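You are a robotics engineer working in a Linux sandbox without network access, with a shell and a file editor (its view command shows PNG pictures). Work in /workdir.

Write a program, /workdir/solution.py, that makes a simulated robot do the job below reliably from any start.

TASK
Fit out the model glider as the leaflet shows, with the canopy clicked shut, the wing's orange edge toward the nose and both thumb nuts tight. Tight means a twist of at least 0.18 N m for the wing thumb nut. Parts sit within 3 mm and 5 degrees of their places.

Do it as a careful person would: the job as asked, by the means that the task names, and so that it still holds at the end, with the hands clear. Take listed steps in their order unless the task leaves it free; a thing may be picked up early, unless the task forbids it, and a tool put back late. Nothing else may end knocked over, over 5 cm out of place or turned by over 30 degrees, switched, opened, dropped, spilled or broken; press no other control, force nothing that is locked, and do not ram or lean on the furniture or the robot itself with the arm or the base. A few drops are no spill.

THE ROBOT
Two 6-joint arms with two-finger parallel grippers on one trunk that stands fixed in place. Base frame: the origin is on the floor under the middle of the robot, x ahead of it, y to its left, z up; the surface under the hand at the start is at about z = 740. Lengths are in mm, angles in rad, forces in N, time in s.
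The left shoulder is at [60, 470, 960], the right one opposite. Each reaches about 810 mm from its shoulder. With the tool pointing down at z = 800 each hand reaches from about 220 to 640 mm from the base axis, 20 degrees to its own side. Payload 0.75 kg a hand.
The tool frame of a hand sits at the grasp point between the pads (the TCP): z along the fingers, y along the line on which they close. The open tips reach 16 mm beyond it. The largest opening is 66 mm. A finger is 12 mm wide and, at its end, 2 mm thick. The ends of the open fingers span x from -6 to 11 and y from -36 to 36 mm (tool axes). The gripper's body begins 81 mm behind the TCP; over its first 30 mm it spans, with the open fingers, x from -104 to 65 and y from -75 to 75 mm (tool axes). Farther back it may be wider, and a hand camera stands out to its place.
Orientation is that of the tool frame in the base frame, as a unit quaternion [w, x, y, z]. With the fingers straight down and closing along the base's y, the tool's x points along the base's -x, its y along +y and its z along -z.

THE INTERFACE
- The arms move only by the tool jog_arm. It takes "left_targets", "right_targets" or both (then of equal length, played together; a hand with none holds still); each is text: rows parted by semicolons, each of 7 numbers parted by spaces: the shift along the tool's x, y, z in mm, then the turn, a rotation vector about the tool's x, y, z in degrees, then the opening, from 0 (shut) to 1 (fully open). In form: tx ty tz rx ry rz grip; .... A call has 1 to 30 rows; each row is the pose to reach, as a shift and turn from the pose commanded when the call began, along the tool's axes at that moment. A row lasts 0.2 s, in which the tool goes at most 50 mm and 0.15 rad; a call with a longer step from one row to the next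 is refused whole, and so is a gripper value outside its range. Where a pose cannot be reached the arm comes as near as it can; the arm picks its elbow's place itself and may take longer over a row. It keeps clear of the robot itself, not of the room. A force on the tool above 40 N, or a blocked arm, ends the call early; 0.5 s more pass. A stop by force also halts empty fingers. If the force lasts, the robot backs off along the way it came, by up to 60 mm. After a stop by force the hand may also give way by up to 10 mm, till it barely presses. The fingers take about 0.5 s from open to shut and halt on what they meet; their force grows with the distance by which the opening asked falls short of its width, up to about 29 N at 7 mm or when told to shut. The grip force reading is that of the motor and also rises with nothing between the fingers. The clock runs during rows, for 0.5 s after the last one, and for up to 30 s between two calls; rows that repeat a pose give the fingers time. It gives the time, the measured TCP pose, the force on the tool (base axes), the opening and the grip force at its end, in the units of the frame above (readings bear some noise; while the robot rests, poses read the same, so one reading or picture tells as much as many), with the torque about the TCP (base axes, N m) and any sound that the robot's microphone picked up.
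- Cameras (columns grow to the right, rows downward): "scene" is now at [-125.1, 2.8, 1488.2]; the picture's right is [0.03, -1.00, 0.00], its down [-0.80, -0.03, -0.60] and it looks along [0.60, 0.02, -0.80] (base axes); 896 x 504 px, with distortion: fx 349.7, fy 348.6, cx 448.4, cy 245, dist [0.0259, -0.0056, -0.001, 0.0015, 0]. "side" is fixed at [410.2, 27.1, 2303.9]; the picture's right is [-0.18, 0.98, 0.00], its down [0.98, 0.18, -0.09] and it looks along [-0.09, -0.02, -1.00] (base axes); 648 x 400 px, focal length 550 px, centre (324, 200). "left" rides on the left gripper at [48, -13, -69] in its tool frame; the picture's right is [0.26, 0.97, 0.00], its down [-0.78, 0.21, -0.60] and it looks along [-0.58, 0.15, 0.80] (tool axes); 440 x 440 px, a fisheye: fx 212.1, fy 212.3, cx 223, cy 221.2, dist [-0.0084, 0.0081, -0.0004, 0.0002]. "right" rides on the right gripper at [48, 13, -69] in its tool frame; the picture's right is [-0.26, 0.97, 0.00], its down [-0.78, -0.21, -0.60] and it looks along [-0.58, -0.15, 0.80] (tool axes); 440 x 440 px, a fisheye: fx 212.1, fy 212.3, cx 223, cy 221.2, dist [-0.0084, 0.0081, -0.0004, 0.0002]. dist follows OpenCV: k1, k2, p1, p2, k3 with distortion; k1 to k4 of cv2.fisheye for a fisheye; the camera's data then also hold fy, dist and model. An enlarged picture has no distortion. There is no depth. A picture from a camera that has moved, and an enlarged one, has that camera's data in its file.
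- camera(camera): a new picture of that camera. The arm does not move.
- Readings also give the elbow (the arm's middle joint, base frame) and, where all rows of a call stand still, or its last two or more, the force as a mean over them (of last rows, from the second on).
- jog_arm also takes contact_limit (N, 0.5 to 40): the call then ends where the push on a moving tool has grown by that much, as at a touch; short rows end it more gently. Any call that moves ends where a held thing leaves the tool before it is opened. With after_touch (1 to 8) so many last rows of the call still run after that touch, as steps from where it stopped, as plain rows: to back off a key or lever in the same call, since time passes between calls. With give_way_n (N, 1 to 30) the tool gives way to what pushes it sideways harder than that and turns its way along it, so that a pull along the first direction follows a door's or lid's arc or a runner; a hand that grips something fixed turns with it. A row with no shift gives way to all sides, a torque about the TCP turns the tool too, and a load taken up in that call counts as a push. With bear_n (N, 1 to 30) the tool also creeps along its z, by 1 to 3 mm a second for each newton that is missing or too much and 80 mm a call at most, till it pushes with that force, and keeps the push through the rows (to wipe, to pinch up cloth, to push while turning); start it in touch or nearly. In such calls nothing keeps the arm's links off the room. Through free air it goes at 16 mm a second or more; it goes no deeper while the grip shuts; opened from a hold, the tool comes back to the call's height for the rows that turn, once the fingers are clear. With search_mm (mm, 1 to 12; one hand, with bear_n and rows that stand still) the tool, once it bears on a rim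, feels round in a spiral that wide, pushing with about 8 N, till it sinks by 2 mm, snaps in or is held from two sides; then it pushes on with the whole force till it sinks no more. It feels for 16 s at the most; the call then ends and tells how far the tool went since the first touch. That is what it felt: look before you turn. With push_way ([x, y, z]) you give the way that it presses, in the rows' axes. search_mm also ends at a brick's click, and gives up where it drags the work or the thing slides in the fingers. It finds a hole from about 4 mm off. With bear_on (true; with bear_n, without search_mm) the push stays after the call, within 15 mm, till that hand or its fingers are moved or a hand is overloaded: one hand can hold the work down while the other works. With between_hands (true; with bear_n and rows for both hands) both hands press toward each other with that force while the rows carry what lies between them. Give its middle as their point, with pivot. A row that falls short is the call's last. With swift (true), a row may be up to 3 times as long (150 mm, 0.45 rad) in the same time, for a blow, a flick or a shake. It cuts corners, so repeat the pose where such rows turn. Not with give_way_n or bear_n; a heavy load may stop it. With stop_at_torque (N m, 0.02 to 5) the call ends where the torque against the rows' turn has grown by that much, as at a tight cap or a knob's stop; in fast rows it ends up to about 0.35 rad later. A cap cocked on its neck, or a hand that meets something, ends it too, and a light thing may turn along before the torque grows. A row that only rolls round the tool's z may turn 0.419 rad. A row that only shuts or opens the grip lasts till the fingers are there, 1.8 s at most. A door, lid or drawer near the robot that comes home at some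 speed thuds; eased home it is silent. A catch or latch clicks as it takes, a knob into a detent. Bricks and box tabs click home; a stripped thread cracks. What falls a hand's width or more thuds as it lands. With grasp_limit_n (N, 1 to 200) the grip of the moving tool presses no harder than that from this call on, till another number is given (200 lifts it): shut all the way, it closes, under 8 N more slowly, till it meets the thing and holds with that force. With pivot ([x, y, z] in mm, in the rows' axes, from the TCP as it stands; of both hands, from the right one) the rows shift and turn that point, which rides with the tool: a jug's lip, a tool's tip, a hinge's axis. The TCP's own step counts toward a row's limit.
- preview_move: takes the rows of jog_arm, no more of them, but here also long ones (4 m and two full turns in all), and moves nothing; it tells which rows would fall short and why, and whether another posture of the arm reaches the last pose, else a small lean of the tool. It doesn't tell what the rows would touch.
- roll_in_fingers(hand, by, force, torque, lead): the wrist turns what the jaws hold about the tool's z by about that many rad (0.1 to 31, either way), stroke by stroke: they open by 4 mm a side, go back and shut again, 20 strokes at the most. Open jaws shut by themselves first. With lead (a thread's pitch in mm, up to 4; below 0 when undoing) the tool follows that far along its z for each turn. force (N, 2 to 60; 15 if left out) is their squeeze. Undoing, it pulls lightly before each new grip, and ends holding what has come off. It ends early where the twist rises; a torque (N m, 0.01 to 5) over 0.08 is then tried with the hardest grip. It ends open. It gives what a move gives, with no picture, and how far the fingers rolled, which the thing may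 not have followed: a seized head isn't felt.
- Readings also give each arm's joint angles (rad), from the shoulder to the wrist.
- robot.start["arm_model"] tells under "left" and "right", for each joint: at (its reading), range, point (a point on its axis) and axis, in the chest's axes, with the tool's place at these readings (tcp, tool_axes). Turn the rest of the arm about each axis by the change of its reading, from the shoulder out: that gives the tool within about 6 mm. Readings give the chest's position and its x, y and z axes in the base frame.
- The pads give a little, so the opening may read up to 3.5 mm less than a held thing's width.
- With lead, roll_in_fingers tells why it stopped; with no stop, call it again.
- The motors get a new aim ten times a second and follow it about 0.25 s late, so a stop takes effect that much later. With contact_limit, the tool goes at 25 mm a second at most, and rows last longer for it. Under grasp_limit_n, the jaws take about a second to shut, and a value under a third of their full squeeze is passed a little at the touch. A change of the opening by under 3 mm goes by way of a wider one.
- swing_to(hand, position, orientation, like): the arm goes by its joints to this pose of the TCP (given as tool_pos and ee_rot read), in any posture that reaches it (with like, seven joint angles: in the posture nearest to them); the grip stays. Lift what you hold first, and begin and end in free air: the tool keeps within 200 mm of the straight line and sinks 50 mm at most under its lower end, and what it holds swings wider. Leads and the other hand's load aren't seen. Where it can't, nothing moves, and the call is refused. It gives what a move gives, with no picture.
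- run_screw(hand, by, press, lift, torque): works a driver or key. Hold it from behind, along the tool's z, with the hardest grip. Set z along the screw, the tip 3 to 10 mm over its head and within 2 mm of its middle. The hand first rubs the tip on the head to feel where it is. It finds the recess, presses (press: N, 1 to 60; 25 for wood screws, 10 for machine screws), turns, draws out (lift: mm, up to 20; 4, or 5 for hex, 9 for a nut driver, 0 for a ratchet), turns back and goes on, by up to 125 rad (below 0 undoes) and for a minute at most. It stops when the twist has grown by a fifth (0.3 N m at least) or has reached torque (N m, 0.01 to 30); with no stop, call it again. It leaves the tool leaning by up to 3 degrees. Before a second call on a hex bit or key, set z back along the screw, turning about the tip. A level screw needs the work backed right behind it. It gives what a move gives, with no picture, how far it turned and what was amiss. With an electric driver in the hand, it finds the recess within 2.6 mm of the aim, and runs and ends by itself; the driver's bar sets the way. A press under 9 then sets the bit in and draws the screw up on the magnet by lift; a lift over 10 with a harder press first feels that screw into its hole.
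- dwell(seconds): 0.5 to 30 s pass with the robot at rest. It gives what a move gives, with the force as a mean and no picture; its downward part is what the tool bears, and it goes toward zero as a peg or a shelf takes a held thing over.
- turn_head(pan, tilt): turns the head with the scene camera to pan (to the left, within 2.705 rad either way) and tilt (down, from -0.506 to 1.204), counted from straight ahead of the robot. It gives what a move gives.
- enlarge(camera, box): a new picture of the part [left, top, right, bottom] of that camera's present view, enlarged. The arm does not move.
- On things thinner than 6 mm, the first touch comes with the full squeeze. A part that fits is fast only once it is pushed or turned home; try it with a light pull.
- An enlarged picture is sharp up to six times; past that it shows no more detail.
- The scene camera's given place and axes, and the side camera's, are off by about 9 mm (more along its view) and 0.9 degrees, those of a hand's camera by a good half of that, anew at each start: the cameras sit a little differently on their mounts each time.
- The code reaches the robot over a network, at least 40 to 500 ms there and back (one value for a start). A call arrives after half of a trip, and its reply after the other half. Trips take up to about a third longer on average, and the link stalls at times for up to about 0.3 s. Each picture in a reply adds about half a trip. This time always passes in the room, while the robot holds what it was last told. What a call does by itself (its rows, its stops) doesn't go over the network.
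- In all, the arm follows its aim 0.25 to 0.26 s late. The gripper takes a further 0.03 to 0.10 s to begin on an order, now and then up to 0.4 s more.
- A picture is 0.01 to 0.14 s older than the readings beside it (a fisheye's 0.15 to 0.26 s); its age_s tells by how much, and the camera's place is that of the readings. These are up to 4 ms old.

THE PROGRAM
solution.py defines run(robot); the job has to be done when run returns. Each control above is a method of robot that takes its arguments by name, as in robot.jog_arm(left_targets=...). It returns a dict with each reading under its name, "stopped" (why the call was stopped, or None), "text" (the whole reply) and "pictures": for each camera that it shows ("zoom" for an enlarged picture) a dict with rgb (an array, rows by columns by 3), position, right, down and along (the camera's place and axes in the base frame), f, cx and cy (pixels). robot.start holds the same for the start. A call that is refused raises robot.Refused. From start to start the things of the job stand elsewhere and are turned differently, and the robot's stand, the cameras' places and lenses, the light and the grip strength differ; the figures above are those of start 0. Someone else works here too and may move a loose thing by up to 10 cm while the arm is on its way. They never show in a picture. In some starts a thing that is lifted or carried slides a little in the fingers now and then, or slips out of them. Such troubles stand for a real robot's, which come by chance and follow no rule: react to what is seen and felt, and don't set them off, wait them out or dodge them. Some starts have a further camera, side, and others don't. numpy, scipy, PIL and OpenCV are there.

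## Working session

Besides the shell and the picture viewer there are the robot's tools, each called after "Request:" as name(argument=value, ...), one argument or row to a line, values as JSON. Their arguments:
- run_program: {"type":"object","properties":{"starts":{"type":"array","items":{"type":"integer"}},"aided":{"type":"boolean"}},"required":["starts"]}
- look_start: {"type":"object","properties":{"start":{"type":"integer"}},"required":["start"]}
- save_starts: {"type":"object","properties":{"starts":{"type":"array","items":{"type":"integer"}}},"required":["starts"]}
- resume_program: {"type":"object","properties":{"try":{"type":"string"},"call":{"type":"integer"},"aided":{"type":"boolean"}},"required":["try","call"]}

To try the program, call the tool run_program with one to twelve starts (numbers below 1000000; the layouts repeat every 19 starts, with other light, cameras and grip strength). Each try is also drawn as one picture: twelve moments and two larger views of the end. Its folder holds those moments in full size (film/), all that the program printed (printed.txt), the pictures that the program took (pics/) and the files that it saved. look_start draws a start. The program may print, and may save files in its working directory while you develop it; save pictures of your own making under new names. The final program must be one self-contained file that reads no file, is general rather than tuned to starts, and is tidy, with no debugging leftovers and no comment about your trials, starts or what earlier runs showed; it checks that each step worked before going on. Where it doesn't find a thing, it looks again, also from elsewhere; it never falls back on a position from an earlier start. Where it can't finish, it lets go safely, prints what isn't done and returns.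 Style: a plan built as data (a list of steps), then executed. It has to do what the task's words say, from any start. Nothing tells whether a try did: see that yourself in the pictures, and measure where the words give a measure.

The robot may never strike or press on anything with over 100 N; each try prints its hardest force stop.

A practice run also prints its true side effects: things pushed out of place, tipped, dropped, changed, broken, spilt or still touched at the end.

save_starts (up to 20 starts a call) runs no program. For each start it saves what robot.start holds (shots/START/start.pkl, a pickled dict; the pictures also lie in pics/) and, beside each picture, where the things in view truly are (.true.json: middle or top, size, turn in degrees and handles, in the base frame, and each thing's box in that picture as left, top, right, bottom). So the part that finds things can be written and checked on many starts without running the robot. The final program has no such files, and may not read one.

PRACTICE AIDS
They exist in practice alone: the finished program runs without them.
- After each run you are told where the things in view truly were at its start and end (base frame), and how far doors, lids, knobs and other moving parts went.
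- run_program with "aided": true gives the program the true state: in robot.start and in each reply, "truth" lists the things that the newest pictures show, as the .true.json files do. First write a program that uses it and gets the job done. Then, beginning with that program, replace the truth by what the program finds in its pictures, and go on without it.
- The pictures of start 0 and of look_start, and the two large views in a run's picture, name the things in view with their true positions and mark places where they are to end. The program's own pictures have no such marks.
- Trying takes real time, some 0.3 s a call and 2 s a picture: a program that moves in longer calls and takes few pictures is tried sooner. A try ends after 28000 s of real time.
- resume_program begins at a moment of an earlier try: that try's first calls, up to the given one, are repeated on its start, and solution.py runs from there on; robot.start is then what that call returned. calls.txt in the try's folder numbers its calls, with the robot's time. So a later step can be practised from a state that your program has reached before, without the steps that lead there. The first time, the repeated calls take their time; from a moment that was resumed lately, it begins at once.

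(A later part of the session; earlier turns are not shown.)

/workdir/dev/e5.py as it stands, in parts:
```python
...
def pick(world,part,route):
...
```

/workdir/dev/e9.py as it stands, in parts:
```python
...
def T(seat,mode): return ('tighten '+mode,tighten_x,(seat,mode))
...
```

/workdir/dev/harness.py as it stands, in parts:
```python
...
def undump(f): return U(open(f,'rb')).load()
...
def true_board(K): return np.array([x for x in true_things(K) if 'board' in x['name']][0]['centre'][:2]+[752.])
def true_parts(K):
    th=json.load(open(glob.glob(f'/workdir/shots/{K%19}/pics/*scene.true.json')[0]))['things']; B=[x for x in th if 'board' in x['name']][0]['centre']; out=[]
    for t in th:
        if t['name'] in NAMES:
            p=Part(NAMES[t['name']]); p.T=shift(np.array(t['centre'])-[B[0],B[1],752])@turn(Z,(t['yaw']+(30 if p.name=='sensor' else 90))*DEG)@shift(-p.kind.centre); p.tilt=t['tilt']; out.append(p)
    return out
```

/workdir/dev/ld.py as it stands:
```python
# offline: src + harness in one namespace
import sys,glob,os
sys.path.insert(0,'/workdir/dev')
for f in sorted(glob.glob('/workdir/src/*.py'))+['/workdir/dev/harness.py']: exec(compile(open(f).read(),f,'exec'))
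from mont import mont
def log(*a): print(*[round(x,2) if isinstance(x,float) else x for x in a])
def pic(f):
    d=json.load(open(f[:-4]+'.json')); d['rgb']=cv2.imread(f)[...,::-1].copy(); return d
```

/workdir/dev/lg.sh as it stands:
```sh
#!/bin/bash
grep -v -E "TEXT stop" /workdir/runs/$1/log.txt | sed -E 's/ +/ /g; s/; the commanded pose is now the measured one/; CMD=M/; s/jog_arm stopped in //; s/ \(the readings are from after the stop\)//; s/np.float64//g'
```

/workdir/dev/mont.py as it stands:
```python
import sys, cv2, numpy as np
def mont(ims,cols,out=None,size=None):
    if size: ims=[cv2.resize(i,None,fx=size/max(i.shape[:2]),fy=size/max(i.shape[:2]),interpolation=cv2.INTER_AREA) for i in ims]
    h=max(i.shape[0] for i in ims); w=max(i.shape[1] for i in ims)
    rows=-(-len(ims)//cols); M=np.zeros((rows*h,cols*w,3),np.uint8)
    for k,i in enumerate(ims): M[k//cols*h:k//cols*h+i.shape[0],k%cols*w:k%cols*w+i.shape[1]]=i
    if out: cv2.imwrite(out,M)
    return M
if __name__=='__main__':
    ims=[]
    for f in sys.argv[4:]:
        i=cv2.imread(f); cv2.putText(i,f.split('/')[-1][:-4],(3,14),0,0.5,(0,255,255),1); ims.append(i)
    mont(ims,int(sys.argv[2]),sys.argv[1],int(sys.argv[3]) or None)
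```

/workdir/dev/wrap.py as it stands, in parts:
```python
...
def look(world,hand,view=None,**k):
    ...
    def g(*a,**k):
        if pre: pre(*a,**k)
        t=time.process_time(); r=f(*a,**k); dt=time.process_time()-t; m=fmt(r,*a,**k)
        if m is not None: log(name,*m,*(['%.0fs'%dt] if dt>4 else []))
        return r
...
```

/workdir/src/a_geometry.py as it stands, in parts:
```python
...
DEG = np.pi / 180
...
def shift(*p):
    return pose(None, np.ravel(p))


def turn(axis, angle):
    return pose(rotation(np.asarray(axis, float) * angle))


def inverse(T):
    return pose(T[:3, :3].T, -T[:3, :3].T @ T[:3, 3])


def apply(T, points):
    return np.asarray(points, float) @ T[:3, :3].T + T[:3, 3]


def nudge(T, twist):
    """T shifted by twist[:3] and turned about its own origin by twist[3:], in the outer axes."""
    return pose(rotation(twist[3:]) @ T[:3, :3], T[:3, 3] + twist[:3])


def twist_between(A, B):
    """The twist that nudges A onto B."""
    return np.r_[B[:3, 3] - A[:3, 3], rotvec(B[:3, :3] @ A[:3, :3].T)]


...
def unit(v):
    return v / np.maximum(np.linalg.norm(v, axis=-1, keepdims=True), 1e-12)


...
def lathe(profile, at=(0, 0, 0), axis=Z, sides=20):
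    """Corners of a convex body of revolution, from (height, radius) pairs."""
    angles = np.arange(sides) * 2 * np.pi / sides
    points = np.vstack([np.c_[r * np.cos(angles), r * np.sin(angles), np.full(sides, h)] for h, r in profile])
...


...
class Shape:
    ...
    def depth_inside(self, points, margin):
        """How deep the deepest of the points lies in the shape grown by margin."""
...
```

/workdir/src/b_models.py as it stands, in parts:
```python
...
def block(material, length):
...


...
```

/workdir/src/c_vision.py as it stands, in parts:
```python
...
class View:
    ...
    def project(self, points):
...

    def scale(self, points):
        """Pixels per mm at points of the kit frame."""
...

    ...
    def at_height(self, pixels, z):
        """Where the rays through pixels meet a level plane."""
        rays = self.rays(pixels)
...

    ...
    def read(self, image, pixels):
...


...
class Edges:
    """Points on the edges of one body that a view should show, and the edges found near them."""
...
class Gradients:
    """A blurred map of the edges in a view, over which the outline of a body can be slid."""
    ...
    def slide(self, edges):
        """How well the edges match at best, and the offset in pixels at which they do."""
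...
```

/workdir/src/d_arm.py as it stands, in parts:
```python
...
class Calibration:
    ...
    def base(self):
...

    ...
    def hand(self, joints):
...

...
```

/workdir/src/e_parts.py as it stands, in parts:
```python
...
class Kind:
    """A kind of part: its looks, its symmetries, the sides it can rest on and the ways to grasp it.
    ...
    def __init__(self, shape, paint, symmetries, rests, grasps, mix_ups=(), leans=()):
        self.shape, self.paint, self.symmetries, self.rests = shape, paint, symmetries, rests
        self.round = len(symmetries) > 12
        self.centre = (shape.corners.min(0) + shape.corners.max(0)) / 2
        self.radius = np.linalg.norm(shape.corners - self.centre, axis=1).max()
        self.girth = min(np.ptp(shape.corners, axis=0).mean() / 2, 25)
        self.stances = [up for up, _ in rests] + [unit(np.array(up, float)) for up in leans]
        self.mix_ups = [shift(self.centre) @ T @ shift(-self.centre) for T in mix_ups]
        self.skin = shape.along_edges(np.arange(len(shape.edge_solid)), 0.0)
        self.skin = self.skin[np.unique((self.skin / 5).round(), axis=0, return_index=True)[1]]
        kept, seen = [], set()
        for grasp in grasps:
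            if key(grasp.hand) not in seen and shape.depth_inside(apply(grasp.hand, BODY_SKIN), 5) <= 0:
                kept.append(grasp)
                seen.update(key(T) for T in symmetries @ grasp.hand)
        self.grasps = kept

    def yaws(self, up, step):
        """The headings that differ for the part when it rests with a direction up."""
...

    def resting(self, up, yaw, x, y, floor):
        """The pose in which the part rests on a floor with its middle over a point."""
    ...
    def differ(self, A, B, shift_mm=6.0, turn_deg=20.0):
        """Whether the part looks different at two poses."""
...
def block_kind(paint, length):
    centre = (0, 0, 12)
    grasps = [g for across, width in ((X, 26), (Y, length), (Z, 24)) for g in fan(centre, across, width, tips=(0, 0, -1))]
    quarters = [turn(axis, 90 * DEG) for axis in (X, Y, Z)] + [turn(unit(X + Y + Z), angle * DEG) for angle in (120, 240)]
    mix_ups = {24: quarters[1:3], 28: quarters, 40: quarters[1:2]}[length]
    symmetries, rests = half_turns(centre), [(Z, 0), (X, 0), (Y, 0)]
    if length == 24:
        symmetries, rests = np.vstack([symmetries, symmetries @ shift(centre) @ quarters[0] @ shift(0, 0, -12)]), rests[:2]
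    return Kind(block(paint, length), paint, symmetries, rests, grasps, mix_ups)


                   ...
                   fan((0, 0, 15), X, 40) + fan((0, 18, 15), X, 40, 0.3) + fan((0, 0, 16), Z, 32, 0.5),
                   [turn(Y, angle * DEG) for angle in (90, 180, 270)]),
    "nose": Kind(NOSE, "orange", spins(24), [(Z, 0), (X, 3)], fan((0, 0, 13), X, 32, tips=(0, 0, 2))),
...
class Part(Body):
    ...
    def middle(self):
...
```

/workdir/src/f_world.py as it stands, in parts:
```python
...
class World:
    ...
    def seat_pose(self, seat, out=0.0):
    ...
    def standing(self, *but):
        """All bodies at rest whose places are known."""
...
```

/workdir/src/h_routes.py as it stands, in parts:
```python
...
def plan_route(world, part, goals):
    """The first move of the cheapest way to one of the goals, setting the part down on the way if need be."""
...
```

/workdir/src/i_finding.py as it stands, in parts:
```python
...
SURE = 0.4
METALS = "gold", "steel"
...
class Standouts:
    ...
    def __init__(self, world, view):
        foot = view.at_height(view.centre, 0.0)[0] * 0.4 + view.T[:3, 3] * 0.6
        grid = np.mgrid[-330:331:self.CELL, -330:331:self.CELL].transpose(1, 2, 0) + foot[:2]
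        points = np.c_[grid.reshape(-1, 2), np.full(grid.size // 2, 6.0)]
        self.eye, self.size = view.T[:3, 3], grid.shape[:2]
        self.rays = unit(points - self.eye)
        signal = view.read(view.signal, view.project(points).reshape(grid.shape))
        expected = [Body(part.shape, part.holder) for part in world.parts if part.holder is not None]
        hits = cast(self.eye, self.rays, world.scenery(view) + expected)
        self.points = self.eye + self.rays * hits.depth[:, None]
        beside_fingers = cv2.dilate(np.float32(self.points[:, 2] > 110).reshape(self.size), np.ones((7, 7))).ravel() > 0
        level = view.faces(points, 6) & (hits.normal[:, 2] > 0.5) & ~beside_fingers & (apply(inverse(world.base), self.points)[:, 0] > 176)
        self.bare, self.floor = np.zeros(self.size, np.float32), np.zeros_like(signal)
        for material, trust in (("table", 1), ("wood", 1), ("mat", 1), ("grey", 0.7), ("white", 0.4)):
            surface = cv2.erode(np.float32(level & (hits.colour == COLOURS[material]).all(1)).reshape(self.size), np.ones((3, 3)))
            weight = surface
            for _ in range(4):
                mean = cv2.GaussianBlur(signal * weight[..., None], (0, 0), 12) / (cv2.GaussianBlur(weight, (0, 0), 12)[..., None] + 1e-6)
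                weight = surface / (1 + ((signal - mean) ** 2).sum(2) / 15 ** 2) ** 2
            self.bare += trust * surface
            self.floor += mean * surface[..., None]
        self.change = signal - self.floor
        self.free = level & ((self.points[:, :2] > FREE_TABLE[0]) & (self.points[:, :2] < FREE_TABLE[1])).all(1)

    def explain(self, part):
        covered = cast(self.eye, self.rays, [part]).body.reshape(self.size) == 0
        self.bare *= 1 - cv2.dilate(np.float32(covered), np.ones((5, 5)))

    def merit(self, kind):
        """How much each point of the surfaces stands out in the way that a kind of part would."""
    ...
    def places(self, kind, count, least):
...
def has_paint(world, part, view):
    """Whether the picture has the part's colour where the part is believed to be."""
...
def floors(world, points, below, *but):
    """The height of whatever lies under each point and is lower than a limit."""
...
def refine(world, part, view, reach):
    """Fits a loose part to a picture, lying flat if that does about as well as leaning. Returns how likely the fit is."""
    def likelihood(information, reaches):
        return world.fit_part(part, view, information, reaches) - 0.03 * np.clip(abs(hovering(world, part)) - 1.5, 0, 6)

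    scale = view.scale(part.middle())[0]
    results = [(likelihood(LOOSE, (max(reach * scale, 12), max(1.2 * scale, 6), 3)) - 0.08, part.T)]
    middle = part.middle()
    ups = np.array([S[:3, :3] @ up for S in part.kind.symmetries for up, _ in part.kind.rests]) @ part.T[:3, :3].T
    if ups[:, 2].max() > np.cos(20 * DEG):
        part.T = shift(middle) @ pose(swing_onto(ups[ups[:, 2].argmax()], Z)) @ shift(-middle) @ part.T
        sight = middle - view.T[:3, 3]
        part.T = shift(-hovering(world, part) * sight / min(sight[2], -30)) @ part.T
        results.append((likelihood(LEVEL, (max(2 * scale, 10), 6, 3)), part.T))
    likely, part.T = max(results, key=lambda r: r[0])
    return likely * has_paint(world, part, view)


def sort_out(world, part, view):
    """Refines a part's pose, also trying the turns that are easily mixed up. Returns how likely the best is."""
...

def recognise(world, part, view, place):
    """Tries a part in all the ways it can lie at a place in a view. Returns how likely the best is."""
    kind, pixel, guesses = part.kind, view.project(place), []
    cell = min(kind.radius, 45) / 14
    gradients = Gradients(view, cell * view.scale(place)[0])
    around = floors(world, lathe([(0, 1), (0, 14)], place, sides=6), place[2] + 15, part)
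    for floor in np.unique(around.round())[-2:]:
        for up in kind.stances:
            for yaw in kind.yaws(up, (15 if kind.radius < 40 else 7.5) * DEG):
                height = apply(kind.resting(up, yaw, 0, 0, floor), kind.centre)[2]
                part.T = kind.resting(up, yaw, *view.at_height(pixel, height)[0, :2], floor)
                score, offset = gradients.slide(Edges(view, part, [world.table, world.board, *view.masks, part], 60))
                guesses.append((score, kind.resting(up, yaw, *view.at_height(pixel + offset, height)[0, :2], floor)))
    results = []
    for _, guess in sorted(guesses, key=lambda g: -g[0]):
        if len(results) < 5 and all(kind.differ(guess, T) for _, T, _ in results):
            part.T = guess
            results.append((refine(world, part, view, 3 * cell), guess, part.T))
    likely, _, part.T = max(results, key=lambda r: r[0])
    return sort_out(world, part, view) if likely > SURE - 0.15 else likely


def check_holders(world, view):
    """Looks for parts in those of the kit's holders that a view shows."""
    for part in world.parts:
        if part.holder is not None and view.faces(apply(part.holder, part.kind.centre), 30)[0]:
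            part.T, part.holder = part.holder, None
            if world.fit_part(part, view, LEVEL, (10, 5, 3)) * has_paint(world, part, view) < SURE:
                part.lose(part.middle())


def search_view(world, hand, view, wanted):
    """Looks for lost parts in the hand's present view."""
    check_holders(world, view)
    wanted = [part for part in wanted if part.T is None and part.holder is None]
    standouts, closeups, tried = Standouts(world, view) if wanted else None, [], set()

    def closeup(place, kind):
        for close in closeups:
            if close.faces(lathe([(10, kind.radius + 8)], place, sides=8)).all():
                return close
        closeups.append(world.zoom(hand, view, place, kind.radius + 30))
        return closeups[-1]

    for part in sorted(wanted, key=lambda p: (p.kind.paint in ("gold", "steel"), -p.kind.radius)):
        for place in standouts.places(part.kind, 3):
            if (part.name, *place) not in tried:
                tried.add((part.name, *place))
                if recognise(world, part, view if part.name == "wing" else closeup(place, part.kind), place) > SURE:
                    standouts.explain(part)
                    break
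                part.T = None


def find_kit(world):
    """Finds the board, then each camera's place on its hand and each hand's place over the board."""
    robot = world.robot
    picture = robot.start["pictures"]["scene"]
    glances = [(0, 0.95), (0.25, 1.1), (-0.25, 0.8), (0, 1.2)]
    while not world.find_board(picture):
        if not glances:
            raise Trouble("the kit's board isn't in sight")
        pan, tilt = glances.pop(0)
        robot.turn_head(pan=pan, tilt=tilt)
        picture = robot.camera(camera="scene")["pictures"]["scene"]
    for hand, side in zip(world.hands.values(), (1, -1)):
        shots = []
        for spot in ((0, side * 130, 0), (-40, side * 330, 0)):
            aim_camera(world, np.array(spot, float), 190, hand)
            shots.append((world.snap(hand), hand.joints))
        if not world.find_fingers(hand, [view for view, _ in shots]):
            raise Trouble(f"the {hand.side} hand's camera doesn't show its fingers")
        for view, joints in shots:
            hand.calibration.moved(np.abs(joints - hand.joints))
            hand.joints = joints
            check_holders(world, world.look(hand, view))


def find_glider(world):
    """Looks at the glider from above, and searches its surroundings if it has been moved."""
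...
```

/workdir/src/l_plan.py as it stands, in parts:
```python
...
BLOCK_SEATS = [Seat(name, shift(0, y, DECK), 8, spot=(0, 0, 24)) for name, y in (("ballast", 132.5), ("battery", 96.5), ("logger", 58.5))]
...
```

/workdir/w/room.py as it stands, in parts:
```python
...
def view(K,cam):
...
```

```bash
cd /workdir && ls runs/013_start12/ck | grep -E "rec_battery" | tr '\n' ' '; python3 dev/mont.py w/m.png 3 500 $(ls runs/013_start12/ck/*rec_battery.jpg | head -6)
```

```text
0015_rec_battery.jpg 0037_rec_battery.jpg 0038_rec_battery.jpg 0061_rec_battery.jpg 0090_rec_battery.jpg 0229_rec_battery.jpg 0230_rec_battery.jpg 0233_rec_battery.jpg 0234_rec_battery.jpg 0237_rec_battery.jpg 0240_rec_battery.jpg 0247_rec_battery.jpg 0263_rec_battery.jpg 0267_rec_battery.jpg 0270_rec_battery.jpg 0271_rec_battery.jpg 0274_rec_battery.jpg 0277_rec_battery.jpg 0284_rec_battery.jpg 0296_rec_battery.jpg 0299_rec_battery.jpg 0302_rec_battery.jpg 0306_rec_battery.jpg 0309_rec_battery.jpg 0312_rec_battery.jpg 0313_rec_battery.jpg 0316_rec_battery.jpg 0319_rec_battery.jpg 0326_rec_battery.jpg 0342_rec_battery.jpg 0346_rec_battery.jpg 0349_rec_battery.jpg 0352_rec_battery.jpg 0353_rec_battery.jpg 0356_rec_battery.jpg 0359_rec_battery.jpg 0362_rec_battery.jpg 0365_rec_battery.jpg 0369_rec_battery.jpg 0370_rec_battery.jpg 0371_rec_battery.jpg 0374_rec_battery.jpg 0377_rec_battery.jpg 0378_rec_battery.jpg 0381_rec_battery.jpg 0384_rec_battery.jpg 0389_rec_battery.jpg 0400_rec_battery.jpg 0403_rec_battery.jpg 0404_rec_battery.jpg 0407_rec_battery.jpg 0411_rec_battery.jpg 0412_rec_battery.jpg 0415_rec_battery.jpg 0420_rec_battery.jpg 0426_rec_battery.jpg 0435_rec_battery.jpg 0450_rec_battery.jpg 0453_rec_battery.jpg 0460_rec_battery.jpg 0476_rec_battery.jpg 0480_rec_battery.jpg 0483_rec_battery.jpg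 0486_rec_battery.jpg 0487_rec_battery.jpg 0490_rec_battery.jpg 0493_rec_battery.jpg 0500_rec_battery.jpg 0516_rec_battery.jpg 0520_rec_battery.jpg 0524_rec_battery.jpg 0527_rec_battery.jpg 0530_rec_battery.jpg 0531_rec_battery.jpg 0532_rec_battery.jpg 0533_rec_battery.jpg 0536_rec_battery.jpg 0539_rec_battery.jpg 0540_rec_battery.jpg 0544_rec_battery.jpg 0545_rec_battery.jpg 0548_rec_battery.jpg 0551_rec_battery.jpg 0558_rec_battery.jpg 0572_rec_battery.jpg 0575_rec_battery.jpg 0579_rec_battery.jpg 0582_rec_battery.jpg 0585_rec_battery.jpg 0586_rec_battery.jpg 0589_rec_battery.jpg 0592_rec_battery.jpg 0599_rec_battery.jpg 0611_rec_battery.jpg 0612_rec_battery.jpg 0615_rec_battery.jpg 0618_rec_battery.jpg 0622_rec_battery.jpg 0625_rec_battery.jpg 0628_rec_battery.jpg 0629_rec_battery.jpg 0632_rec_battery.jpg 0633_rec_battery.jpg 0636_rec_battery.jpg 0643_rec_battery.jpg 0657_rec_battery.jpg 0660_rec_battery.jpg 0664_rec_battery.jpg 0667_rec_battery.jpg 0670_rec_battery.jpg 0671_rec_battery.jpg 0683_rec_battery.jpg 0686_rec_battery.jpg 0689_rec_battery.jpg 0690_rec_battery.jpg 0693_rec_battery.jpg 0696_rec_battery.jpg 0703_rec_battery.jpg 0717_rec_battery.jpg 0720_rec_battery.jpg 0724_rec_battery.jpg 0727_rec_battery.jpg 0728_rec_battery.jpg 0731_rec_battery.jpg 0732_rec_battery.jpg 0735_rec_battery.jpg 0738_rec_battery.jpg 0745_rec_battery.jpg 0757_rec_battery.jpg 0760_rec_battery.jpg 0763_rec_battery.jpg 0767_rec_battery.jpg 0770_rec_battery.jpg 0773_rec_battery.jpg 0774_rec_battery.jpg 0777_rec_battery.jpg 0780_rec_battery.jpg 0787_rec_battery.jpg 0801_rec_battery.jpg 0804_rec_battery.jpg 0808_rec_battery.jpg 0811_rec_battery.jpg 0814_rec_battery.jpg 0815_rec_battery.jpg 0818_rec_battery.jpg 0821_rec_battery.jpg 0828_rec_battery.jpg 0844_rec_battery.jpg 0848_rec_battery.jpg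 0851_rec_battery.jpg 0854_rec_battery.jpg 0855_rec_battery.jpg 0858_rec_battery.jpg 0861_rec_battery.jpg 0868_rec_battery.jpg 0882_rec_battery.jpg 0885_rec_battery.jpg 0889_rec_battery.jpg 0892_rec_battery.jpg 0895_rec_battery.jpg 0896_rec_battery.jpg rec_battery0015.pkl rec_battery0037.pkl rec_battery0038.pkl rec_battery0061.pkl rec_battery0090.pkl rec_battery0229.pkl rec_battery0230.pkl rec_battery0233.pkl rec_battery0234.pkl rec_battery0237.pkl rec_battery0240.pkl rec_battery0247.pkl rec_battery0263.pkl rec_battery0267.pkl rec_battery0270.pkl rec_battery0271.pkl rec_battery0274.pkl rec_battery0277.pkl rec_battery0284.pkl rec_battery0296.pkl rec_battery0299.pkl rec_battery0302.pkl rec_battery0306.pkl rec_battery0309.pkl rec_battery0312.pkl rec_battery0313.pkl rec_battery0316.pkl rec_battery0319.pkl rec_battery0326.pkl rec_battery0342.pkl rec_battery0346.pkl rec_battery0349.pkl rec_battery0352.pkl rec_battery0353.pkl rec_battery0356.pkl rec_battery0359.pkl rec_battery0362.pkl rec_battery0365.pkl rec_battery0369.pkl rec_battery0370.pkl rec_battery0371.pkl rec_battery0374.pkl rec_battery0377.pkl rec_battery0378.pkl rec_battery0381.pkl rec_battery0384.pkl rec_battery0389.pkl rec_battery0400.pkl rec_battery0403.pkl rec_battery0404.pkl rec_battery0407.pkl rec_battery0411.pkl rec_battery0412.pkl rec_battery0415.pkl rec_battery0420.pkl rec_battery0426.pkl rec_battery0435.pkl rec_battery0450.pkl rec_battery0453.pkl rec_battery0460.pkl rec_battery0476.pkl rec_battery0480.pkl rec_battery0483.pkl rec_battery0486.pkl rec_battery0487.pkl rec_battery0490.pkl rec_battery0493.pkl rec_battery0500.pkl rec_battery0516.pkl rec_battery0520.pkl rec_battery0524.pkl rec_battery0527.pkl rec_battery0530.pkl rec_battery0531.pkl rec_battery0532.pkl rec_battery0533.pkl rec_battery0536.pkl rec_battery0539.pkl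 rec_battery0540.pkl rec_battery0544.pkl rec_battery0545.pkl rec_battery0548.pkl rec_battery0551.pkl rec_battery0558.pkl rec_battery0572.pkl rec_battery0575.pkl rec_battery0579.pkl rec_battery0582.pkl rec_battery0585.pkl rec_battery0586.pkl rec_battery0589.pkl rec_battery0592.pkl rec_battery0599.pkl rec_battery0611.pkl rec_battery0612.pkl rec_battery0615.pkl rec_battery0618.pkl rec_battery0622.pkl rec_battery0625.pkl rec_battery0628.pkl rec_battery0629.pkl rec_battery0632.pkl rec_battery0633.pkl rec_battery0636.pkl rec_battery0643.pkl rec_battery0657.pkl rec_battery0660.pkl rec_battery0664.pkl rec_battery0667.pkl rec_battery0670.pkl rec_battery0671.pkl rec_battery0683.pkl rec_battery0686.pkl rec_battery0689.pkl rec_battery0690.pkl rec_battery0693.pkl rec_battery0696.pkl rec_battery0703.pkl rec_battery0717.pkl rec_battery0720.pkl rec_battery0724.pkl rec_battery0727.pkl rec_battery0728.pkl rec_battery0731.pkl rec_battery0732.pkl rec_battery0735.pkl rec_battery0738.pkl rec_battery0745.pkl rec_battery0757.pkl rec_battery0760.pkl rec_battery0763.pkl rec_battery0767.pkl rec_battery0770.pkl rec_battery0773.pkl rec_battery0774.pkl rec_battery0777.pkl rec_battery0780.pkl rec_battery0787.pkl rec_battery0801.pkl rec_battery0804.pkl rec_battery0808.pkl rec_battery0811.pkl rec_battery0814.pkl rec_battery0815.pkl rec_battery0818.pkl rec_battery0821.pkl rec_battery0828.pkl rec_battery0844.pkl rec_battery0848.pkl rec_battery0851.pkl rec_battery0854.pkl rec_battery0855.pkl rec_battery0858.pkl rec_battery0861.pkl rec_battery0868.pkl rec_battery0882.pkl rec_battery0885.pkl rec_battery0889.pkl rec_battery0892.pkl rec_battery0895.pkl rec_battery0896.pkl 
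```

View /workdir/w/m.png

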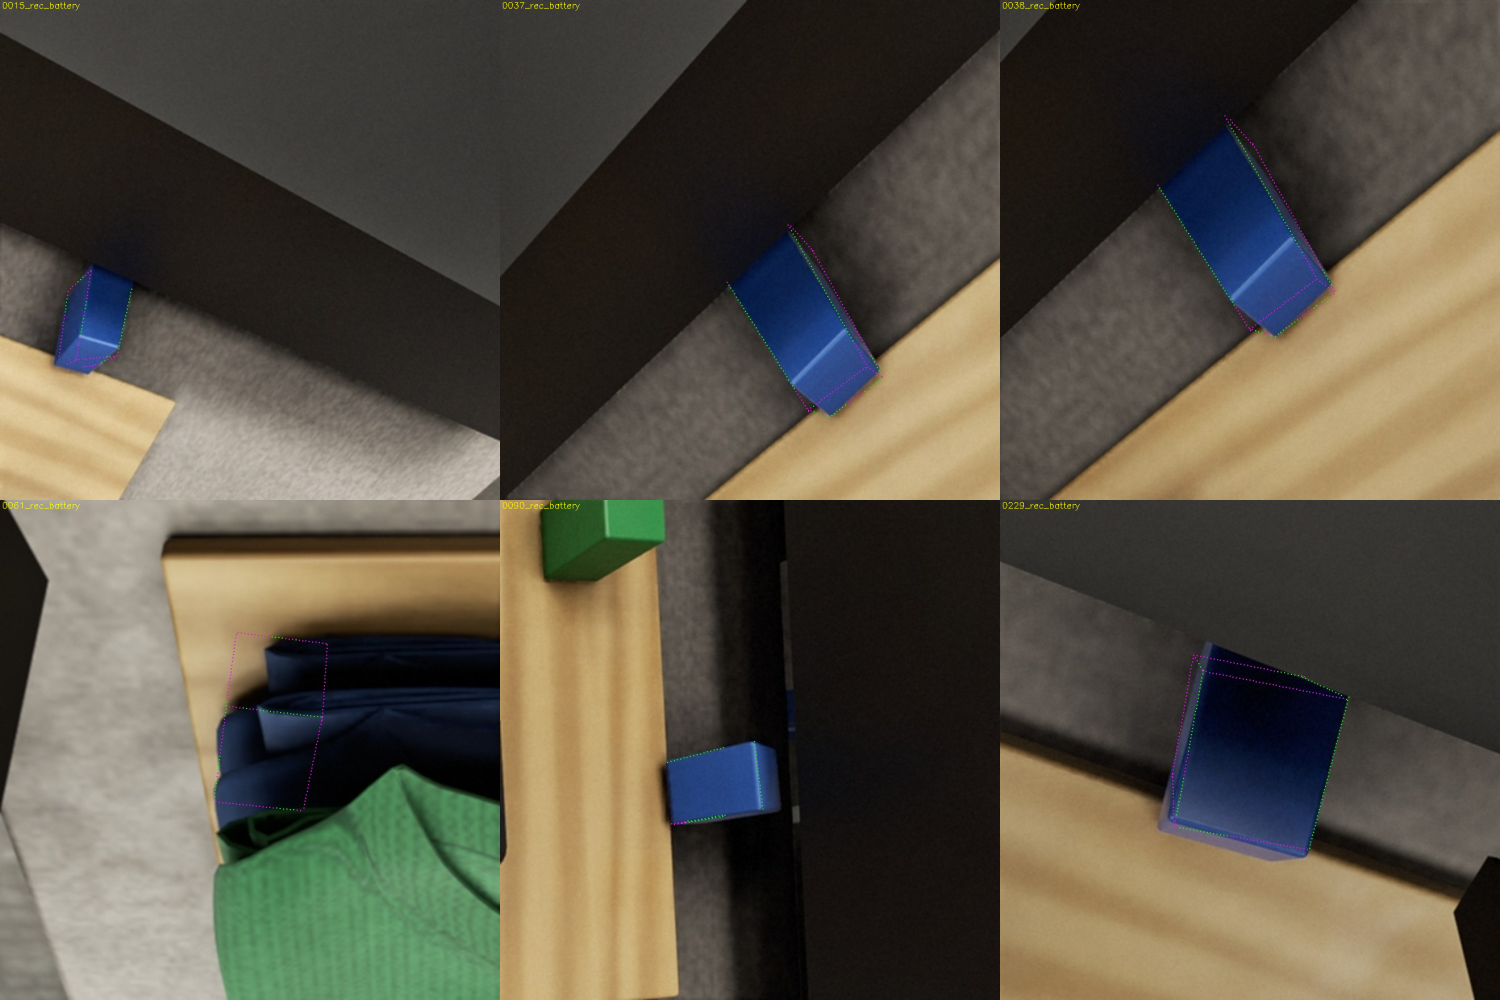

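```bash
cd /workdir && python3 - <<'EOF'
p='src/i_finding.py'; s=open(p).read()
old=s[s.index("def recognise("):s.index("def check_holders")]
new='''def guess_poses(world, part, view, place, stances, count):
    """Unlike poses in which the part's outline best matches a place in a view, with one of some directions up."""
    kind, pixel, guesses, chosen = part.kind, view.project(place), [], []
    gradients = Gradients(view, kind.grain * view.scale(place)[0])
    around = floors(world, lathe([(0, 1), (0, 14)], place, sides=6), place[2] + 15, part)
    for floor in np.unique(around.round())[-2:]:
        for up in stances:
            for yaw in kind.yaws(up, (15 if kind.radius < 40 else 7.5) * DEG):
                height = apply(kind.resting(up, yaw, 0, 0, floor), kind.centre)[2]
                part.T = kind.resting(up, yaw, *view.at_height(pixel, height)[0, :2], floor)
                score, offset = gradients.slide(Edges(view, part, [world.table, world.board, *view.masks, part], 60))
                guesses.append((score, kind.resting(up, yaw, *view.at_height(pixel + offset, height)[0, :2], floor)))
    for _, guess in sorted(guesses, key=lambda g: -g[0]):
        if len(chosen) < count and all(kind.differ(guess, T) for T in chosen):
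            chosen.append(guess)
    return chosen


def recognise(world, part, view, place):
    """Tries a part in all the ways it can lie or lean at a place in a view. Returns how likely the best is."""
    results = []
    for stances in ([up for up, _ in part.kind.rests], part.kind.leans):
        for part.T in guess_poses(world, part, view, place, stances, 4):
            results.append((refine(world, part, view, 3 * part.kind.grain), part.T))
        likely, part.T = max(results, key=lambda r: r[0])
        if not 0.12 < likely < 0.68:
            break
    return sort_out(world, part, view) if likely > SURE - 0.15 else likely


'''
s=s.replace(old,new)
s=s.replace('''    return likely * has_paint(world, part, view)


def sort_out''','''    middle = part.middle()[None]
    taken = any(body.shape.depth_inside(apply(inverse(body.T), middle), 4) > 0 for body in world.standing(part, world.board))
    return likely * has_paint(world, part, view) * (not taken)


def sort_out''')
s=s.replace('''def search_view(world, hand, view, wanted):
    """Looks for lost parts in the hand's present view."""''','''def search_view(world, hand, view, wanted, keen=False):
    """Looks for lost parts in the hand's present view; if keen, at faint hints too."""''')
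s=s.replace('''(p.kind.paint in ("gold", "steel"), -p.kind.radius)):
        for place in standouts.places(part.kind, 3):''','''(p.kind.paint in METALS, -p.kind.radius)):
        for place in standouts.places(part.kind, 3, 10 if keen else 17 if part.kind.paint in METALS else 22):''')
s=s.replace("np.ones((5, 5)))\n\n    def merit","np.ones((7, 7)))\n\n    def merit")
open(p,'w').write(s)
p='src/e_parts.py'; s=open(p).read()
s=s.replace('''        self.stances = [up for up, _ in rests] + [unit(np.array(up, float)) for up in leans]
''','''        self.grain = min(self.radius, 45) / 14
        self.leans = [unit(np.array(up, float)) for up in leans]
''')
s=s.replace("return Kind(block(paint, length), paint, symmetries, rests, grasps, mix_ups)","return Kind(block(paint, length), paint, symmetries, rests, grasps, mix_ups, [(0, 2, 5), (2, 0, 5), (5, 2, 0), (5, 0, 2)])")
s=s.replace("[turn(Y, angle * DEG) for angle in (90, 180, 270)]),","[turn(Y, angle * DEG) for angle in (90, 180, 270)], [(0, 1, 7), (1, 0, 3)]),")
open(p,'w').write(s)
EOF
cat > w/r5.py <<'EOF'
exec(open('/workdir/dev/ld.py').read())
for f in sys.argv[1:]:
    K=int(f.split('start')[1].split('/')[0]); w,p,v,pl=undump(f); t=min([t for t in true_parts(K) if t.name==p.name],key=lambda t:np.linalg.norm(t.middle()-pl))
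    if np.linalg.norm(t.middle()-pl)>45: continue
    t0=time.time(); s=recognise(w,p,v,pl); print(f[5:],'%.2f'%s,(p.middle()-t.middle()).round(1),'tilt',t.tilt,p.T[2,:3].round(2),'%.1fs'%(time.time()-t0),flush=True)
    if s>.4 and p.name=='battery':
        r=plan_route(w,p,w.seat_pose(BLOCK_SEATS[1])[None]); print('   route',r and (round(r.cost,1),r.hand.side,r.pick[:3,2].round(2),r.grasp.width,r.staging is not None))
EOF
python3 w/r5.py runs/013_start12/ck/rec_battery{0015,0037,0038,0090,0229,0233}.pkl runs/013_start6/ck/rec_{battery,canopy}0*1[45].pkl
```

```text
013_start12/ck/rec_battery0015.pkl 0.60 [-0.4 -0.3  2.3] tilt 22 [-0.02  0.4   0.92] 2.6s
   route (np.float64(1.3), 'left', array([-0.11,  0.01, -0.99]), 26, False)
013_start12/ck/rec_battery0037.pkl 0.44 [ 0.  -0.4  0.9] tilt 22 [0.01 0.41 0.91] 2.9s
   route (np.float64(1.5), 'left', array([-0.1 , -0.02, -1.  ]), 26, False)
013_start12/ck/rec_battery0038.pkl 0.42 [ 0.2 -0.3  1.3] tilt 22 [0.02 0.41 0.91] 4.5s
   route (np.float64(1.4), 'left', array([-0.1 , -0.02, -1.  ]), 26, False)
013_start12/ck/rec_battery0090.pkl 0.59 [ 5.4 -0.1  2. ] tilt 22 [-0.  1.  0.] 2.6s
   route (np.float64(6.8), 'left', array([-0.26, -0.03, -0.97]), 26, True)
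013_start12/ck/rec_battery0229.pkl 0.33 [-0.4 -1.7  2. ] tilt 22 [0. 1. 0.] 5.7s
013_start12/ck/rec_battery0233.pkl 0.00 [23.7  7.9  6. ] tilt 22 [0. 0. 1.] 1.4s
013_start6/ck/rec_battery0015.pkl 0.73 [-0.8 -1.1  0.8] tilt 17 [-0.11 -0.27  0.96] 1.3s
   route (np.float64(1.7), 'left', array([-0.18, -0.2 , -0.96]), 26, False)
013_start6/ck/rec_canopy0014.pkl 0.72 [-1.1 -0.1  0.6] tilt 8 [0.04 0.13 0.99] 4.3s
```

```bash
cd /workdir && cat > w/b5.py <<'EOF'
exec(open('/workdir/dev/ld.py').read())
for d in sorted(glob.glob('runs/013_start*')):
    K=int(d.split('start')[1]); fs=sorted(glob.glob(d+'/ck/step*.pkl')); T=shift(-true_board(K)); out=[]
    for f in (fs[1],fs[-1]):
        w,_=undump(f)
        def err(B): return (apply(B,(174,0,835))-apply(T,(174,0,835))).round()
        out+=[err(w.base)] if not out else []
        out+=['|']+[err(h.calibration.base()) for h in w.hands.values()]
    print(K,*out)
EOF
python3 w/b5.py
```

```text
0 [ 3. 18.  0.] | [-2.  0.  2.] [ 2. -3.  0.] | [1. 4. 1.] [ 2. -2.  2.]
1 [0. 7. 0.] | [2. 1. 1.] [-7. -1. -2.] | [3. 3. 1.] [-9. -2.  3.]
11 [-4. -4.  0.] | [-6.  1.  3.] [-2.  2. -0.] | [-3. -1.  1.] [-5.  3.  0.]
12 [-12.   3.   0.] | [6. 0. 3.] [ 2. -2. -0.] | [ 8.  0. -2.] [ 1. -1.  1.]
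14 [3. 9. 0.] | [-2. -3. -2.] [-7. -0. -1.] | [-2. -3. -2.] [-7.  1.  1.]
19 [17. -6.  0.] | [-1.  2.  1.] [ 6. -4. -1.] | [-1.  2.  1.] [ 6. -3. -0.]
3 [-4. 12.  0.] | [-2. -1.  2.] [-9. -0. -2.] | [ 2. -1.  2.] [-12.  -1.  -2.]
4 [-30.  14.   0.] | [-7.  0. -0.] [-13.   3.   1.] | [-3.  2. -1.] [-9. -0.  0.]
6 [-0. 20.  0.] | [6. 1. 2.] [-1. -1. -1.] | [9. 2. 2.] [-3.  0.  0.]
7 [-13.  14.   0.] | [-3. -1.  0.] [-7.  4. -1.] | [-3. -1.  0.] [-6.  3. -1.]
8 [-6.  0.  0.] | [-3.  1.  4.] [ 2. -3. -1.] | [-3.  1.  1.] [ 2. -3.  1.]
9 [  8. -18.   0.] | [-4.  3.  2.] [-0.  0. -2.] | [-2.  3.  2.] [-0.  0.  0.]
```

```bash
cd /workdir && python3 - <<'EOF'
p='src/i_finding.py'; s=open(p).read()
s=s.replace('''            check_holders(world, world.look(hand, view))
''','''            check_holders(world, world.look(hand, view))
    left, right = (hand.calibration.base() for hand in world.hands.values())
    world.base = nudge(left, twist_between(left, right) / 2)
''')
open(p,'w').write(s)
EOF
for k in 0 4 6 12 8 9; do echo "== $k"; dev/lg.sh 013_start$k | grep -E "===== [a-oq-z]|hold |pick_up .* True|measure_seating|TROUBLE" | grep -v "can't find" | sed -E 's/see . d .* hold/hold/' | cut -c1-90 | head -48 | paste -sd' ' | sed 's/\[[0-9]* [0-9]*\] =====/\n==/g; s/\[\([0-9]*\) [0-9]*\] /#\1 /g'; done
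```

```text
== 0

== kit 0 
== ballast 0 #92 pick_up ballast True gap 25.3 [-1 1.9 -7.6] #95 hold [-1 3.3 1.8 8.3 1.6 -0.5] 0.65 #99 hold [1.1 2.2 3.4 -0.3 -1.8 0] 0.6 #103 hold [0 3.4 3.2 4.1 -0.6 0.2] 0.58 #110 hold [-1.3 4.3 4.4 4.8 -0.3 0.2] 0.66 #113 hold [0.5 -5.5 -5.3 -6.5 0.7 -1.4] 0.61 #118 hold [-0.5 4.7 4.2 5.5 0.2 0.3] 0.66 #119 TROUBLE Trouble('the ballast has slid in the fingers') 
== ballast 1 #125 hold [-0.3 3.4 3.5 3.7 1.4 -0.7] 0.49 #125 TROUBLE Trouble('there is no way to put the ballast down') 
== ballast 2 #131 hold [0.5 -0.2 0 -0.2 0.4 0.1] 0.47 #131 TROUBLE Trouble('there is no way to put the ballast down') #136 hold [-0.1 0.2 -0.4 -0.5 0.2 0.2] 0.46
== 4

== kit 0 
== ballast 0 #334 pick_up ballast True gap 23.4 [-0.4 0.9 -6.7] #336 hold [0.9 0.2 2.7 1.2 -2.8 -0.3] 0.77 #339 hold [0 0 0.1 0 -0.1 -0.1] 0.7 #356 pick_up ballast True gap 23.4 [7 -6 -6.8] #360 hold [0.3 0 -0.2 0.6 0.3 0.2] 0.69 #363 hold [-0.3 0 -0.7 0.1 2 0.1] 0.55 #370 hold [0.2 -0.3 -0.4 -0.7 0 -0.3] 0.64 #375 hold [0.2 0 -0.1 -0.3 -0.2 -0.1] 0.66 #381 measure_seating ballast sup 0.78 out -1.1 beside 0.4 turned 0.7 
== battery 0 #392 pick_up battery True gap 25.0 [-1.6 0.6 -6.3] #395 hold [0.2 1.5 0.6 0.1 -0.7 0.2] 0.72 #399 hold [0 -0.2 -0.3 -0.3 0.3 -0.3] 0.59 #406 hold [0 0.1 0.2 0.1 -0.2 0.2] 0.58 #409 hold [0.2 -0.2 -0.3 0.1 0 -0.2] 0.75 #412 hold [-0.1 0.3 0.3 0.6 -0.2 0.1] 0.78 #418 measure_seating battery sup 0.37 out 3.2 beside 0.5 turned 0.8 #429 measure_seating battery sup 0.38 out 4.9 beside 0.9 turned 1.8 #439 measure_seating battery sup 0.36 out 3.1 beside 0.6 turned 1.3 #439 TROUBLE Trouble("the battery isn't in its place") 
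== battery 1 #463 pick_up battery True gap 25.0 [-0.9 1.3 -6] #466 hold [0.5 1 0.6 -0.3 -2.5 -0.5] 0.76 #470 hold [0.3 -0.2 0.2 -0.2 -0.9 0] 0.53 #473 hold [0.1 -0.3 -0.3 -0.5 0.2 -0.2] 0.71 #476 hold [-0.5 1.9 2.1 3 -0.8 1.2] 0.59 #482 measure_seating battery sup 0.61 out 3.9 beside 0.1 turned 0.2 #493 measure_seating battery sup 0.72 out 1.3 beside 0.4 turned 1.7 
== logger 0 #504 pick_up logger True gap 25.0 [-1.3 0.5 -6.6] #507 hold [0.1 -2.3 1.3 1.1 0.1 -0.1] 0.59 #510 hold [0.9 -3 3.9 -5.1 1.8 0.7] 0.58 #517 hold [0 -0.2 0.2 -0.5 -0.2 0.1] 0.69 #520 hold [0 0.4 -0.4 0.8 -0.7 0] 0.63 #527 hold [-0.1 0.8 -0.7 1.2 -0.4 -0.1] 0.62 #532 hold [-0.1 1.4 -0.9 2.9 -0.1 -0.6] 0.63 #535 hold [0 0.1 0.2 0.1 0.1 0] 0.62 #541 measure_seating logger sup 0.73 out 0.6 beside 0.3 turned 0.9 
== canopy 0 #558 pick_up canopy True gap 39.0 [-1.6 1.5 -5.9] #561 hold [-0.1 -0.8 0.7 -0.5 0.3 0.2] 0.8 #565 hold [-0.1 -0.1 0.1 -0.1 0.2 0] 0.88 #572 hold [-0.1 -0.1 -0.1 -0.1 0.1 -0.1] 0.84 #575 hold [0.1 0.3 0.3 1.4 -0.4 0.2] 0.86 #578 hold [0.1 0.2 0.1 0.5 -0.2 0] 0.86 #584 measure_seating canopy sup 0.85 out -0.8 beside 0.8 turned 0.6
== 6

== kit 0 
== ballast 0 #188 pick_up ballast True gap 25.2 [0.4 -0.1 -8.2] #191 hold [0.4 -0.4 0.4 0.4 0.1 0] 0.79 #194 hold [-0.4 1.6 1.1 2 1 0.1] 0.7 #200 hold [0 -0.7 -0.2 -1.1 0 -0.2] 0.71 #207 hold [0 -0.2 -0.1 -0.4 0 -0.1] 0.72 #213 measure_seating ballast sup 0.84 out 0.0 beside 0.6 turned 0.7 
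== battery 0 #222 pick_up battery True gap 24.8 [0.1 -0.2 -6.7] #225 hold [0.5 -0.5 -0.9 -1.1 0.2 0.1] 0.87 #229 hold [0.1 -0.2 -0.1 -0.2 0 -0.1] 0.85 #234 hold [0 0 0 0 0 0] 0.84 #239 hold [0 0 0 0 0 0] 0.81 #245 measure_seating battery sup 0.83 out 1.5 beside 0.5 turned 0.9 
== logger 0 #255 pick_up logger True gap 26.9 [2.7 -4 -6.6] #257 hold [0.4 -0.2 1.6 1.3 0 -0.1] 0.9 #260 hold [0 -0.5 -0.1 -0.3 0.2 -0.1] 0.89 #275 pick_up logger True gap 24.8 [-0.4 0.1 -5.6] #278 hold [-0.5 -0.9 0.3 0.8 -0.4 0.3] 0.74 #282 hold [-0.1 0 0.2 0.1 -0.1 0] 0.66 #289 hold [0 -0.1 0.2 -0.1 0.1 0.1] 0.67 #292 hold [0.2 0.3 -0.1 0.7 -0.3 0.1] 0.73 #295 hold [0 0.2 -0.1 0.3 -0.2 0] 0.73 #301 measure_seating logger sup 0.86 out 0.7 beside 0.2 turned 0.8 
== canopy 0 #312 pick_up canopy True gap 39.1 [-0.3 0 -5.6] #315 hold [-0.9 -1.6 -0.1 -0.3 0 -0.2] 0.83 #319 hold [-0.1 -0.1 0.1 0 0.3 0] 0.88 #324 hold [-0.1 0 0 -0.1 0.2 0] 0.88 #327 hold [0 0 0.2 -0.1 0 0] 0.88 #330 hold [0 0.1 0.1 0.2 0.1 0] 0.89 #336 measure_seating canopy sup 0.90 out 0.0 beside 0.2 turned 0.2
== 12

== kit 0 
== ballast 0 #200 pick_up ballast True gap 25.3 [-2.1 0.7 -7.1] #203 hold [0.6 1.4 0.7 0.3 0.6 -0.1] 0.59 #207 hold [-1.2 1 0.6 1.9 3.2 -0.9] 0.59 #214 hold [0.2 -0.3 -0.1 -0.6 -0.2 0] 0.71 #217 hold [0.3 -1 -0.4 -1.8 -0.6 -0.2] 0.72 #220 hold [0.2 0.1 0 0.2 -0.3 0] 0.69 #226 measure_seating ballast sup 0.69 out -0.2 beside 0.3 turned 0.5 
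== battery 0 
== battery 1 #671 TROUBLE Trouble("can't get hold of the battery") 
== battery 2 #896 TROUBLE Trouble("can't get hold of the battery") 
== logger 0 #921 pick_up logger True gap 24.8 [-0.9 1 -5.3] #925 hold [-0.5 2.3 1 1.4 -0.2 0.3] 0.61 #929 hold [0.1 -1.6 1.5 -2.5 0.6 0.4] 0.5 #936 hold [0.1 0.3 -0.2 0.7 -0.2 0.1] 0.61 #943 hold [0 0.3 -0.2 0.5 -0.1 -0.1] 0.62 #949 hold [-0.1 0.3 -0.1 0.5 0 -0.1] 0.64 #955 measure_seating logger sup 0.77 out 1.0 beside 0.7 turned 0.9 
== canopy 0 #964 pick_up canopy True gap 38.9 [-1.4 0.3 -6.2] #967 hold [-0.7 -0.1 -0.2 0.2 -0.4 0.1] 0.87 #971 hold [0 0 0 0 0 0] 0.87 #978 hold [-0.1 0.1 -0.1 0.4 0 -0.1] 0.8 #981 hold [-0.2 1.4 1.9 1.9 0.3 -0.1] 0.72 #985 hold [0 0 0 -0.1 0 0] 0.73 #991 measure_seating canopy sup 0.92 out 0.0 beside 0.1 turned 0.8
== 8

== kit 0 
== cheat 0 
== canopy 0 #23 pick_up canopy True gap 39.2 [1.8 -0.1 -5.3] #26 hold [0.3 0 0.6 0.4 0.3 -0.4] 0.83 #29 hold [-0.2 0.1 0 -0.2 0.1 0] 0.81 #36 hold [0 -0.1 0 0 0.1 0] 0.8 #41 hold [-0.1 0.1 0.2 0.6 0.3 -0.1] 0.76 #47 measure_seating canopy sup 0.83 out -0.7 beside 0.1 turned 0.5 
== nose 0 #60 pick_up nose True gap 30.9 [-0.4 0.4 -6.1] #63 hold [-0.2 -1.6 0 -0.3 0 0.5] 0.8 #72 hold [0 -0.1 -0.1 0.1 0.1 0] 0.81 #78 hold [0 0 0 0.1 0.1 0] 0.86 #81 hold [0 0.1 -1.4 4.5 0.1 0] 0.78 #87 hold [0 0.1 0.4 -2.7 0 -0.4] 0.86 #96 measure_seating nose sup 0.88 out 0.4 beside 0.2 turned 0.5 
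== tailplane 0 #105 pick_up tailplane True gap 44.9 [0.8 -0.1 -5.1] #108 hold [0.7 0.2 0.3 0.5 -0.2 -0.1] 0.78 #118 hold [0.1 0.1 0.1 0.1 -0.1 0] 0.8 #123 hold [0 -0.1 -0.1 0 0 0] 0.81 #127 hold [0 0 0 0 0 0] 0.81 #136 measure_seating tailplane sup 0.87 out 0.4 beside 0.2 turned 1.3 
== fin 0 #148 pick_up fin True gap 12.0 [0.3 -1.2 -5.8] #151 hold [0 0.9 0.3 0.4 0 0.2] 0.78 #160 hold [0 0.1 0 0.1 0.1 -0.1] 0.78 #167 hold [0 0.1 0 0 0 -0.1] 0.76 #170 hold [0 0 0.1 0.1 -0.1 0] 0.7 #173 hold [0 0 0 0 0 0] 0.72 #182 measure_seating fin sup 0.70 out -0.3 beside 0.2 turned 0.3
== 9

== kit 0 
== cheat 0 
== canopy 0 #24 pick_up canopy True gap 39.0 [3.3 -0.5 -5.8] #28 hold [-0.2 -1.4 -0.4 0.4 0.1 -0.1] 0.89 #32 hold [0 0.1 0.1 0 0.1 0] 0.93 #36 hold [0 0 -0.1 0 0.1 0] 0.9 #41 hold [0 0 0.1 0 0 0] 0.91 #47 measure_seating canopy sup 0.94 out -0.0 beside 0.3 turned 0.1 
== nose 0 #60 pick_up nose True gap 30.7 [-1.4 0.7 -5.8] #63 hold [-0.1 -1.3 0.4 0 0 -0.1] 0.86 #78 hold [0 0 0.2 0 0 0] 0.88 #84 hold [0 0 -0.1 0 0 0] 0.9 #87 hold [-0.2 0.6 0.8 -3.1 -0.2 -0.7] 0.87 #90 hold [-0.1 -0.1 -0.1 0.3 0.1 -0.2] 0.88 #99 measure_seating nose sup 0.92 out -0.3 beside 0.1 turned 0.3 
== tailplane 0 #111 pick_up tailplane True gap 44.8 [2.2 0.2 -5.2] #114 hold [-1.3 0.1 0.8 0.4 0.1 -0.1] 0.76 #125 hold [-0.1 0 -0.1 -0.2 0 0] 0.83 #132 hold [0 0 -0.1 -0.1 0 0] 0.85 #135 hold [0 0 0 -0.1 0.1 0] 0.85 #140 hold [0 0 0 0 0 0] 0.85 #147 hold [0 0 0 0 0 0] 0.82 #151 hold [0 0 0 -0.1 0 0] 0.81 #160 measure_seating tailplane sup 0.85 out 0.3 beside 0.2 turned 0.5 
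== fin 0 #171 pick_up fin True gap 11.8 [3 0 -5.6] #174 hold [0 -0.5 -5.2 3.5 0.7 -0.2] 0.72 #185 hold [0 0 0.1 0.1 0 0] 0.73 #192 hold [-0.1 0.2 -2 0.1 0.1 -0.1] 0.74 #195 hold [0.1 -0.2 0.1 -0.7 -0.7 0.1] 0.73 #198 hold [0 -0.1 -0.1 -0.3 0 0.1] 0.74 #207 measure_seating fin sup 0.72 out 0.7 beside 0.1 turned 1.5
```

```bash
cd /workdir && python3 - <<'EOF'
import cv2,glob,numpy as np
fs=['runs/013_start0/ck/%04d_look.jpg'%n for n in(95,99,103,110)]+['runs/013_start4/ck/%04d_seat_battery.jpg'%n for n in(418,439,482,493)]
ims=[]
for f in fs:
    im=cv2.imread(f); im=im[:,-im.shape[0]:]; im=cv2.resize(im,(480,480),interpolation=cv2.INTER_AREA); cv2.putText(im,f[9:],(4,14),0,.5,(0,255,255)); ims.append(im)
cv2.imwrite('w/m.png',np.vstack([np.hstack(ims[:4]),np.hstack(ims[4:])]))
EOF
```

```text
(no output)
```

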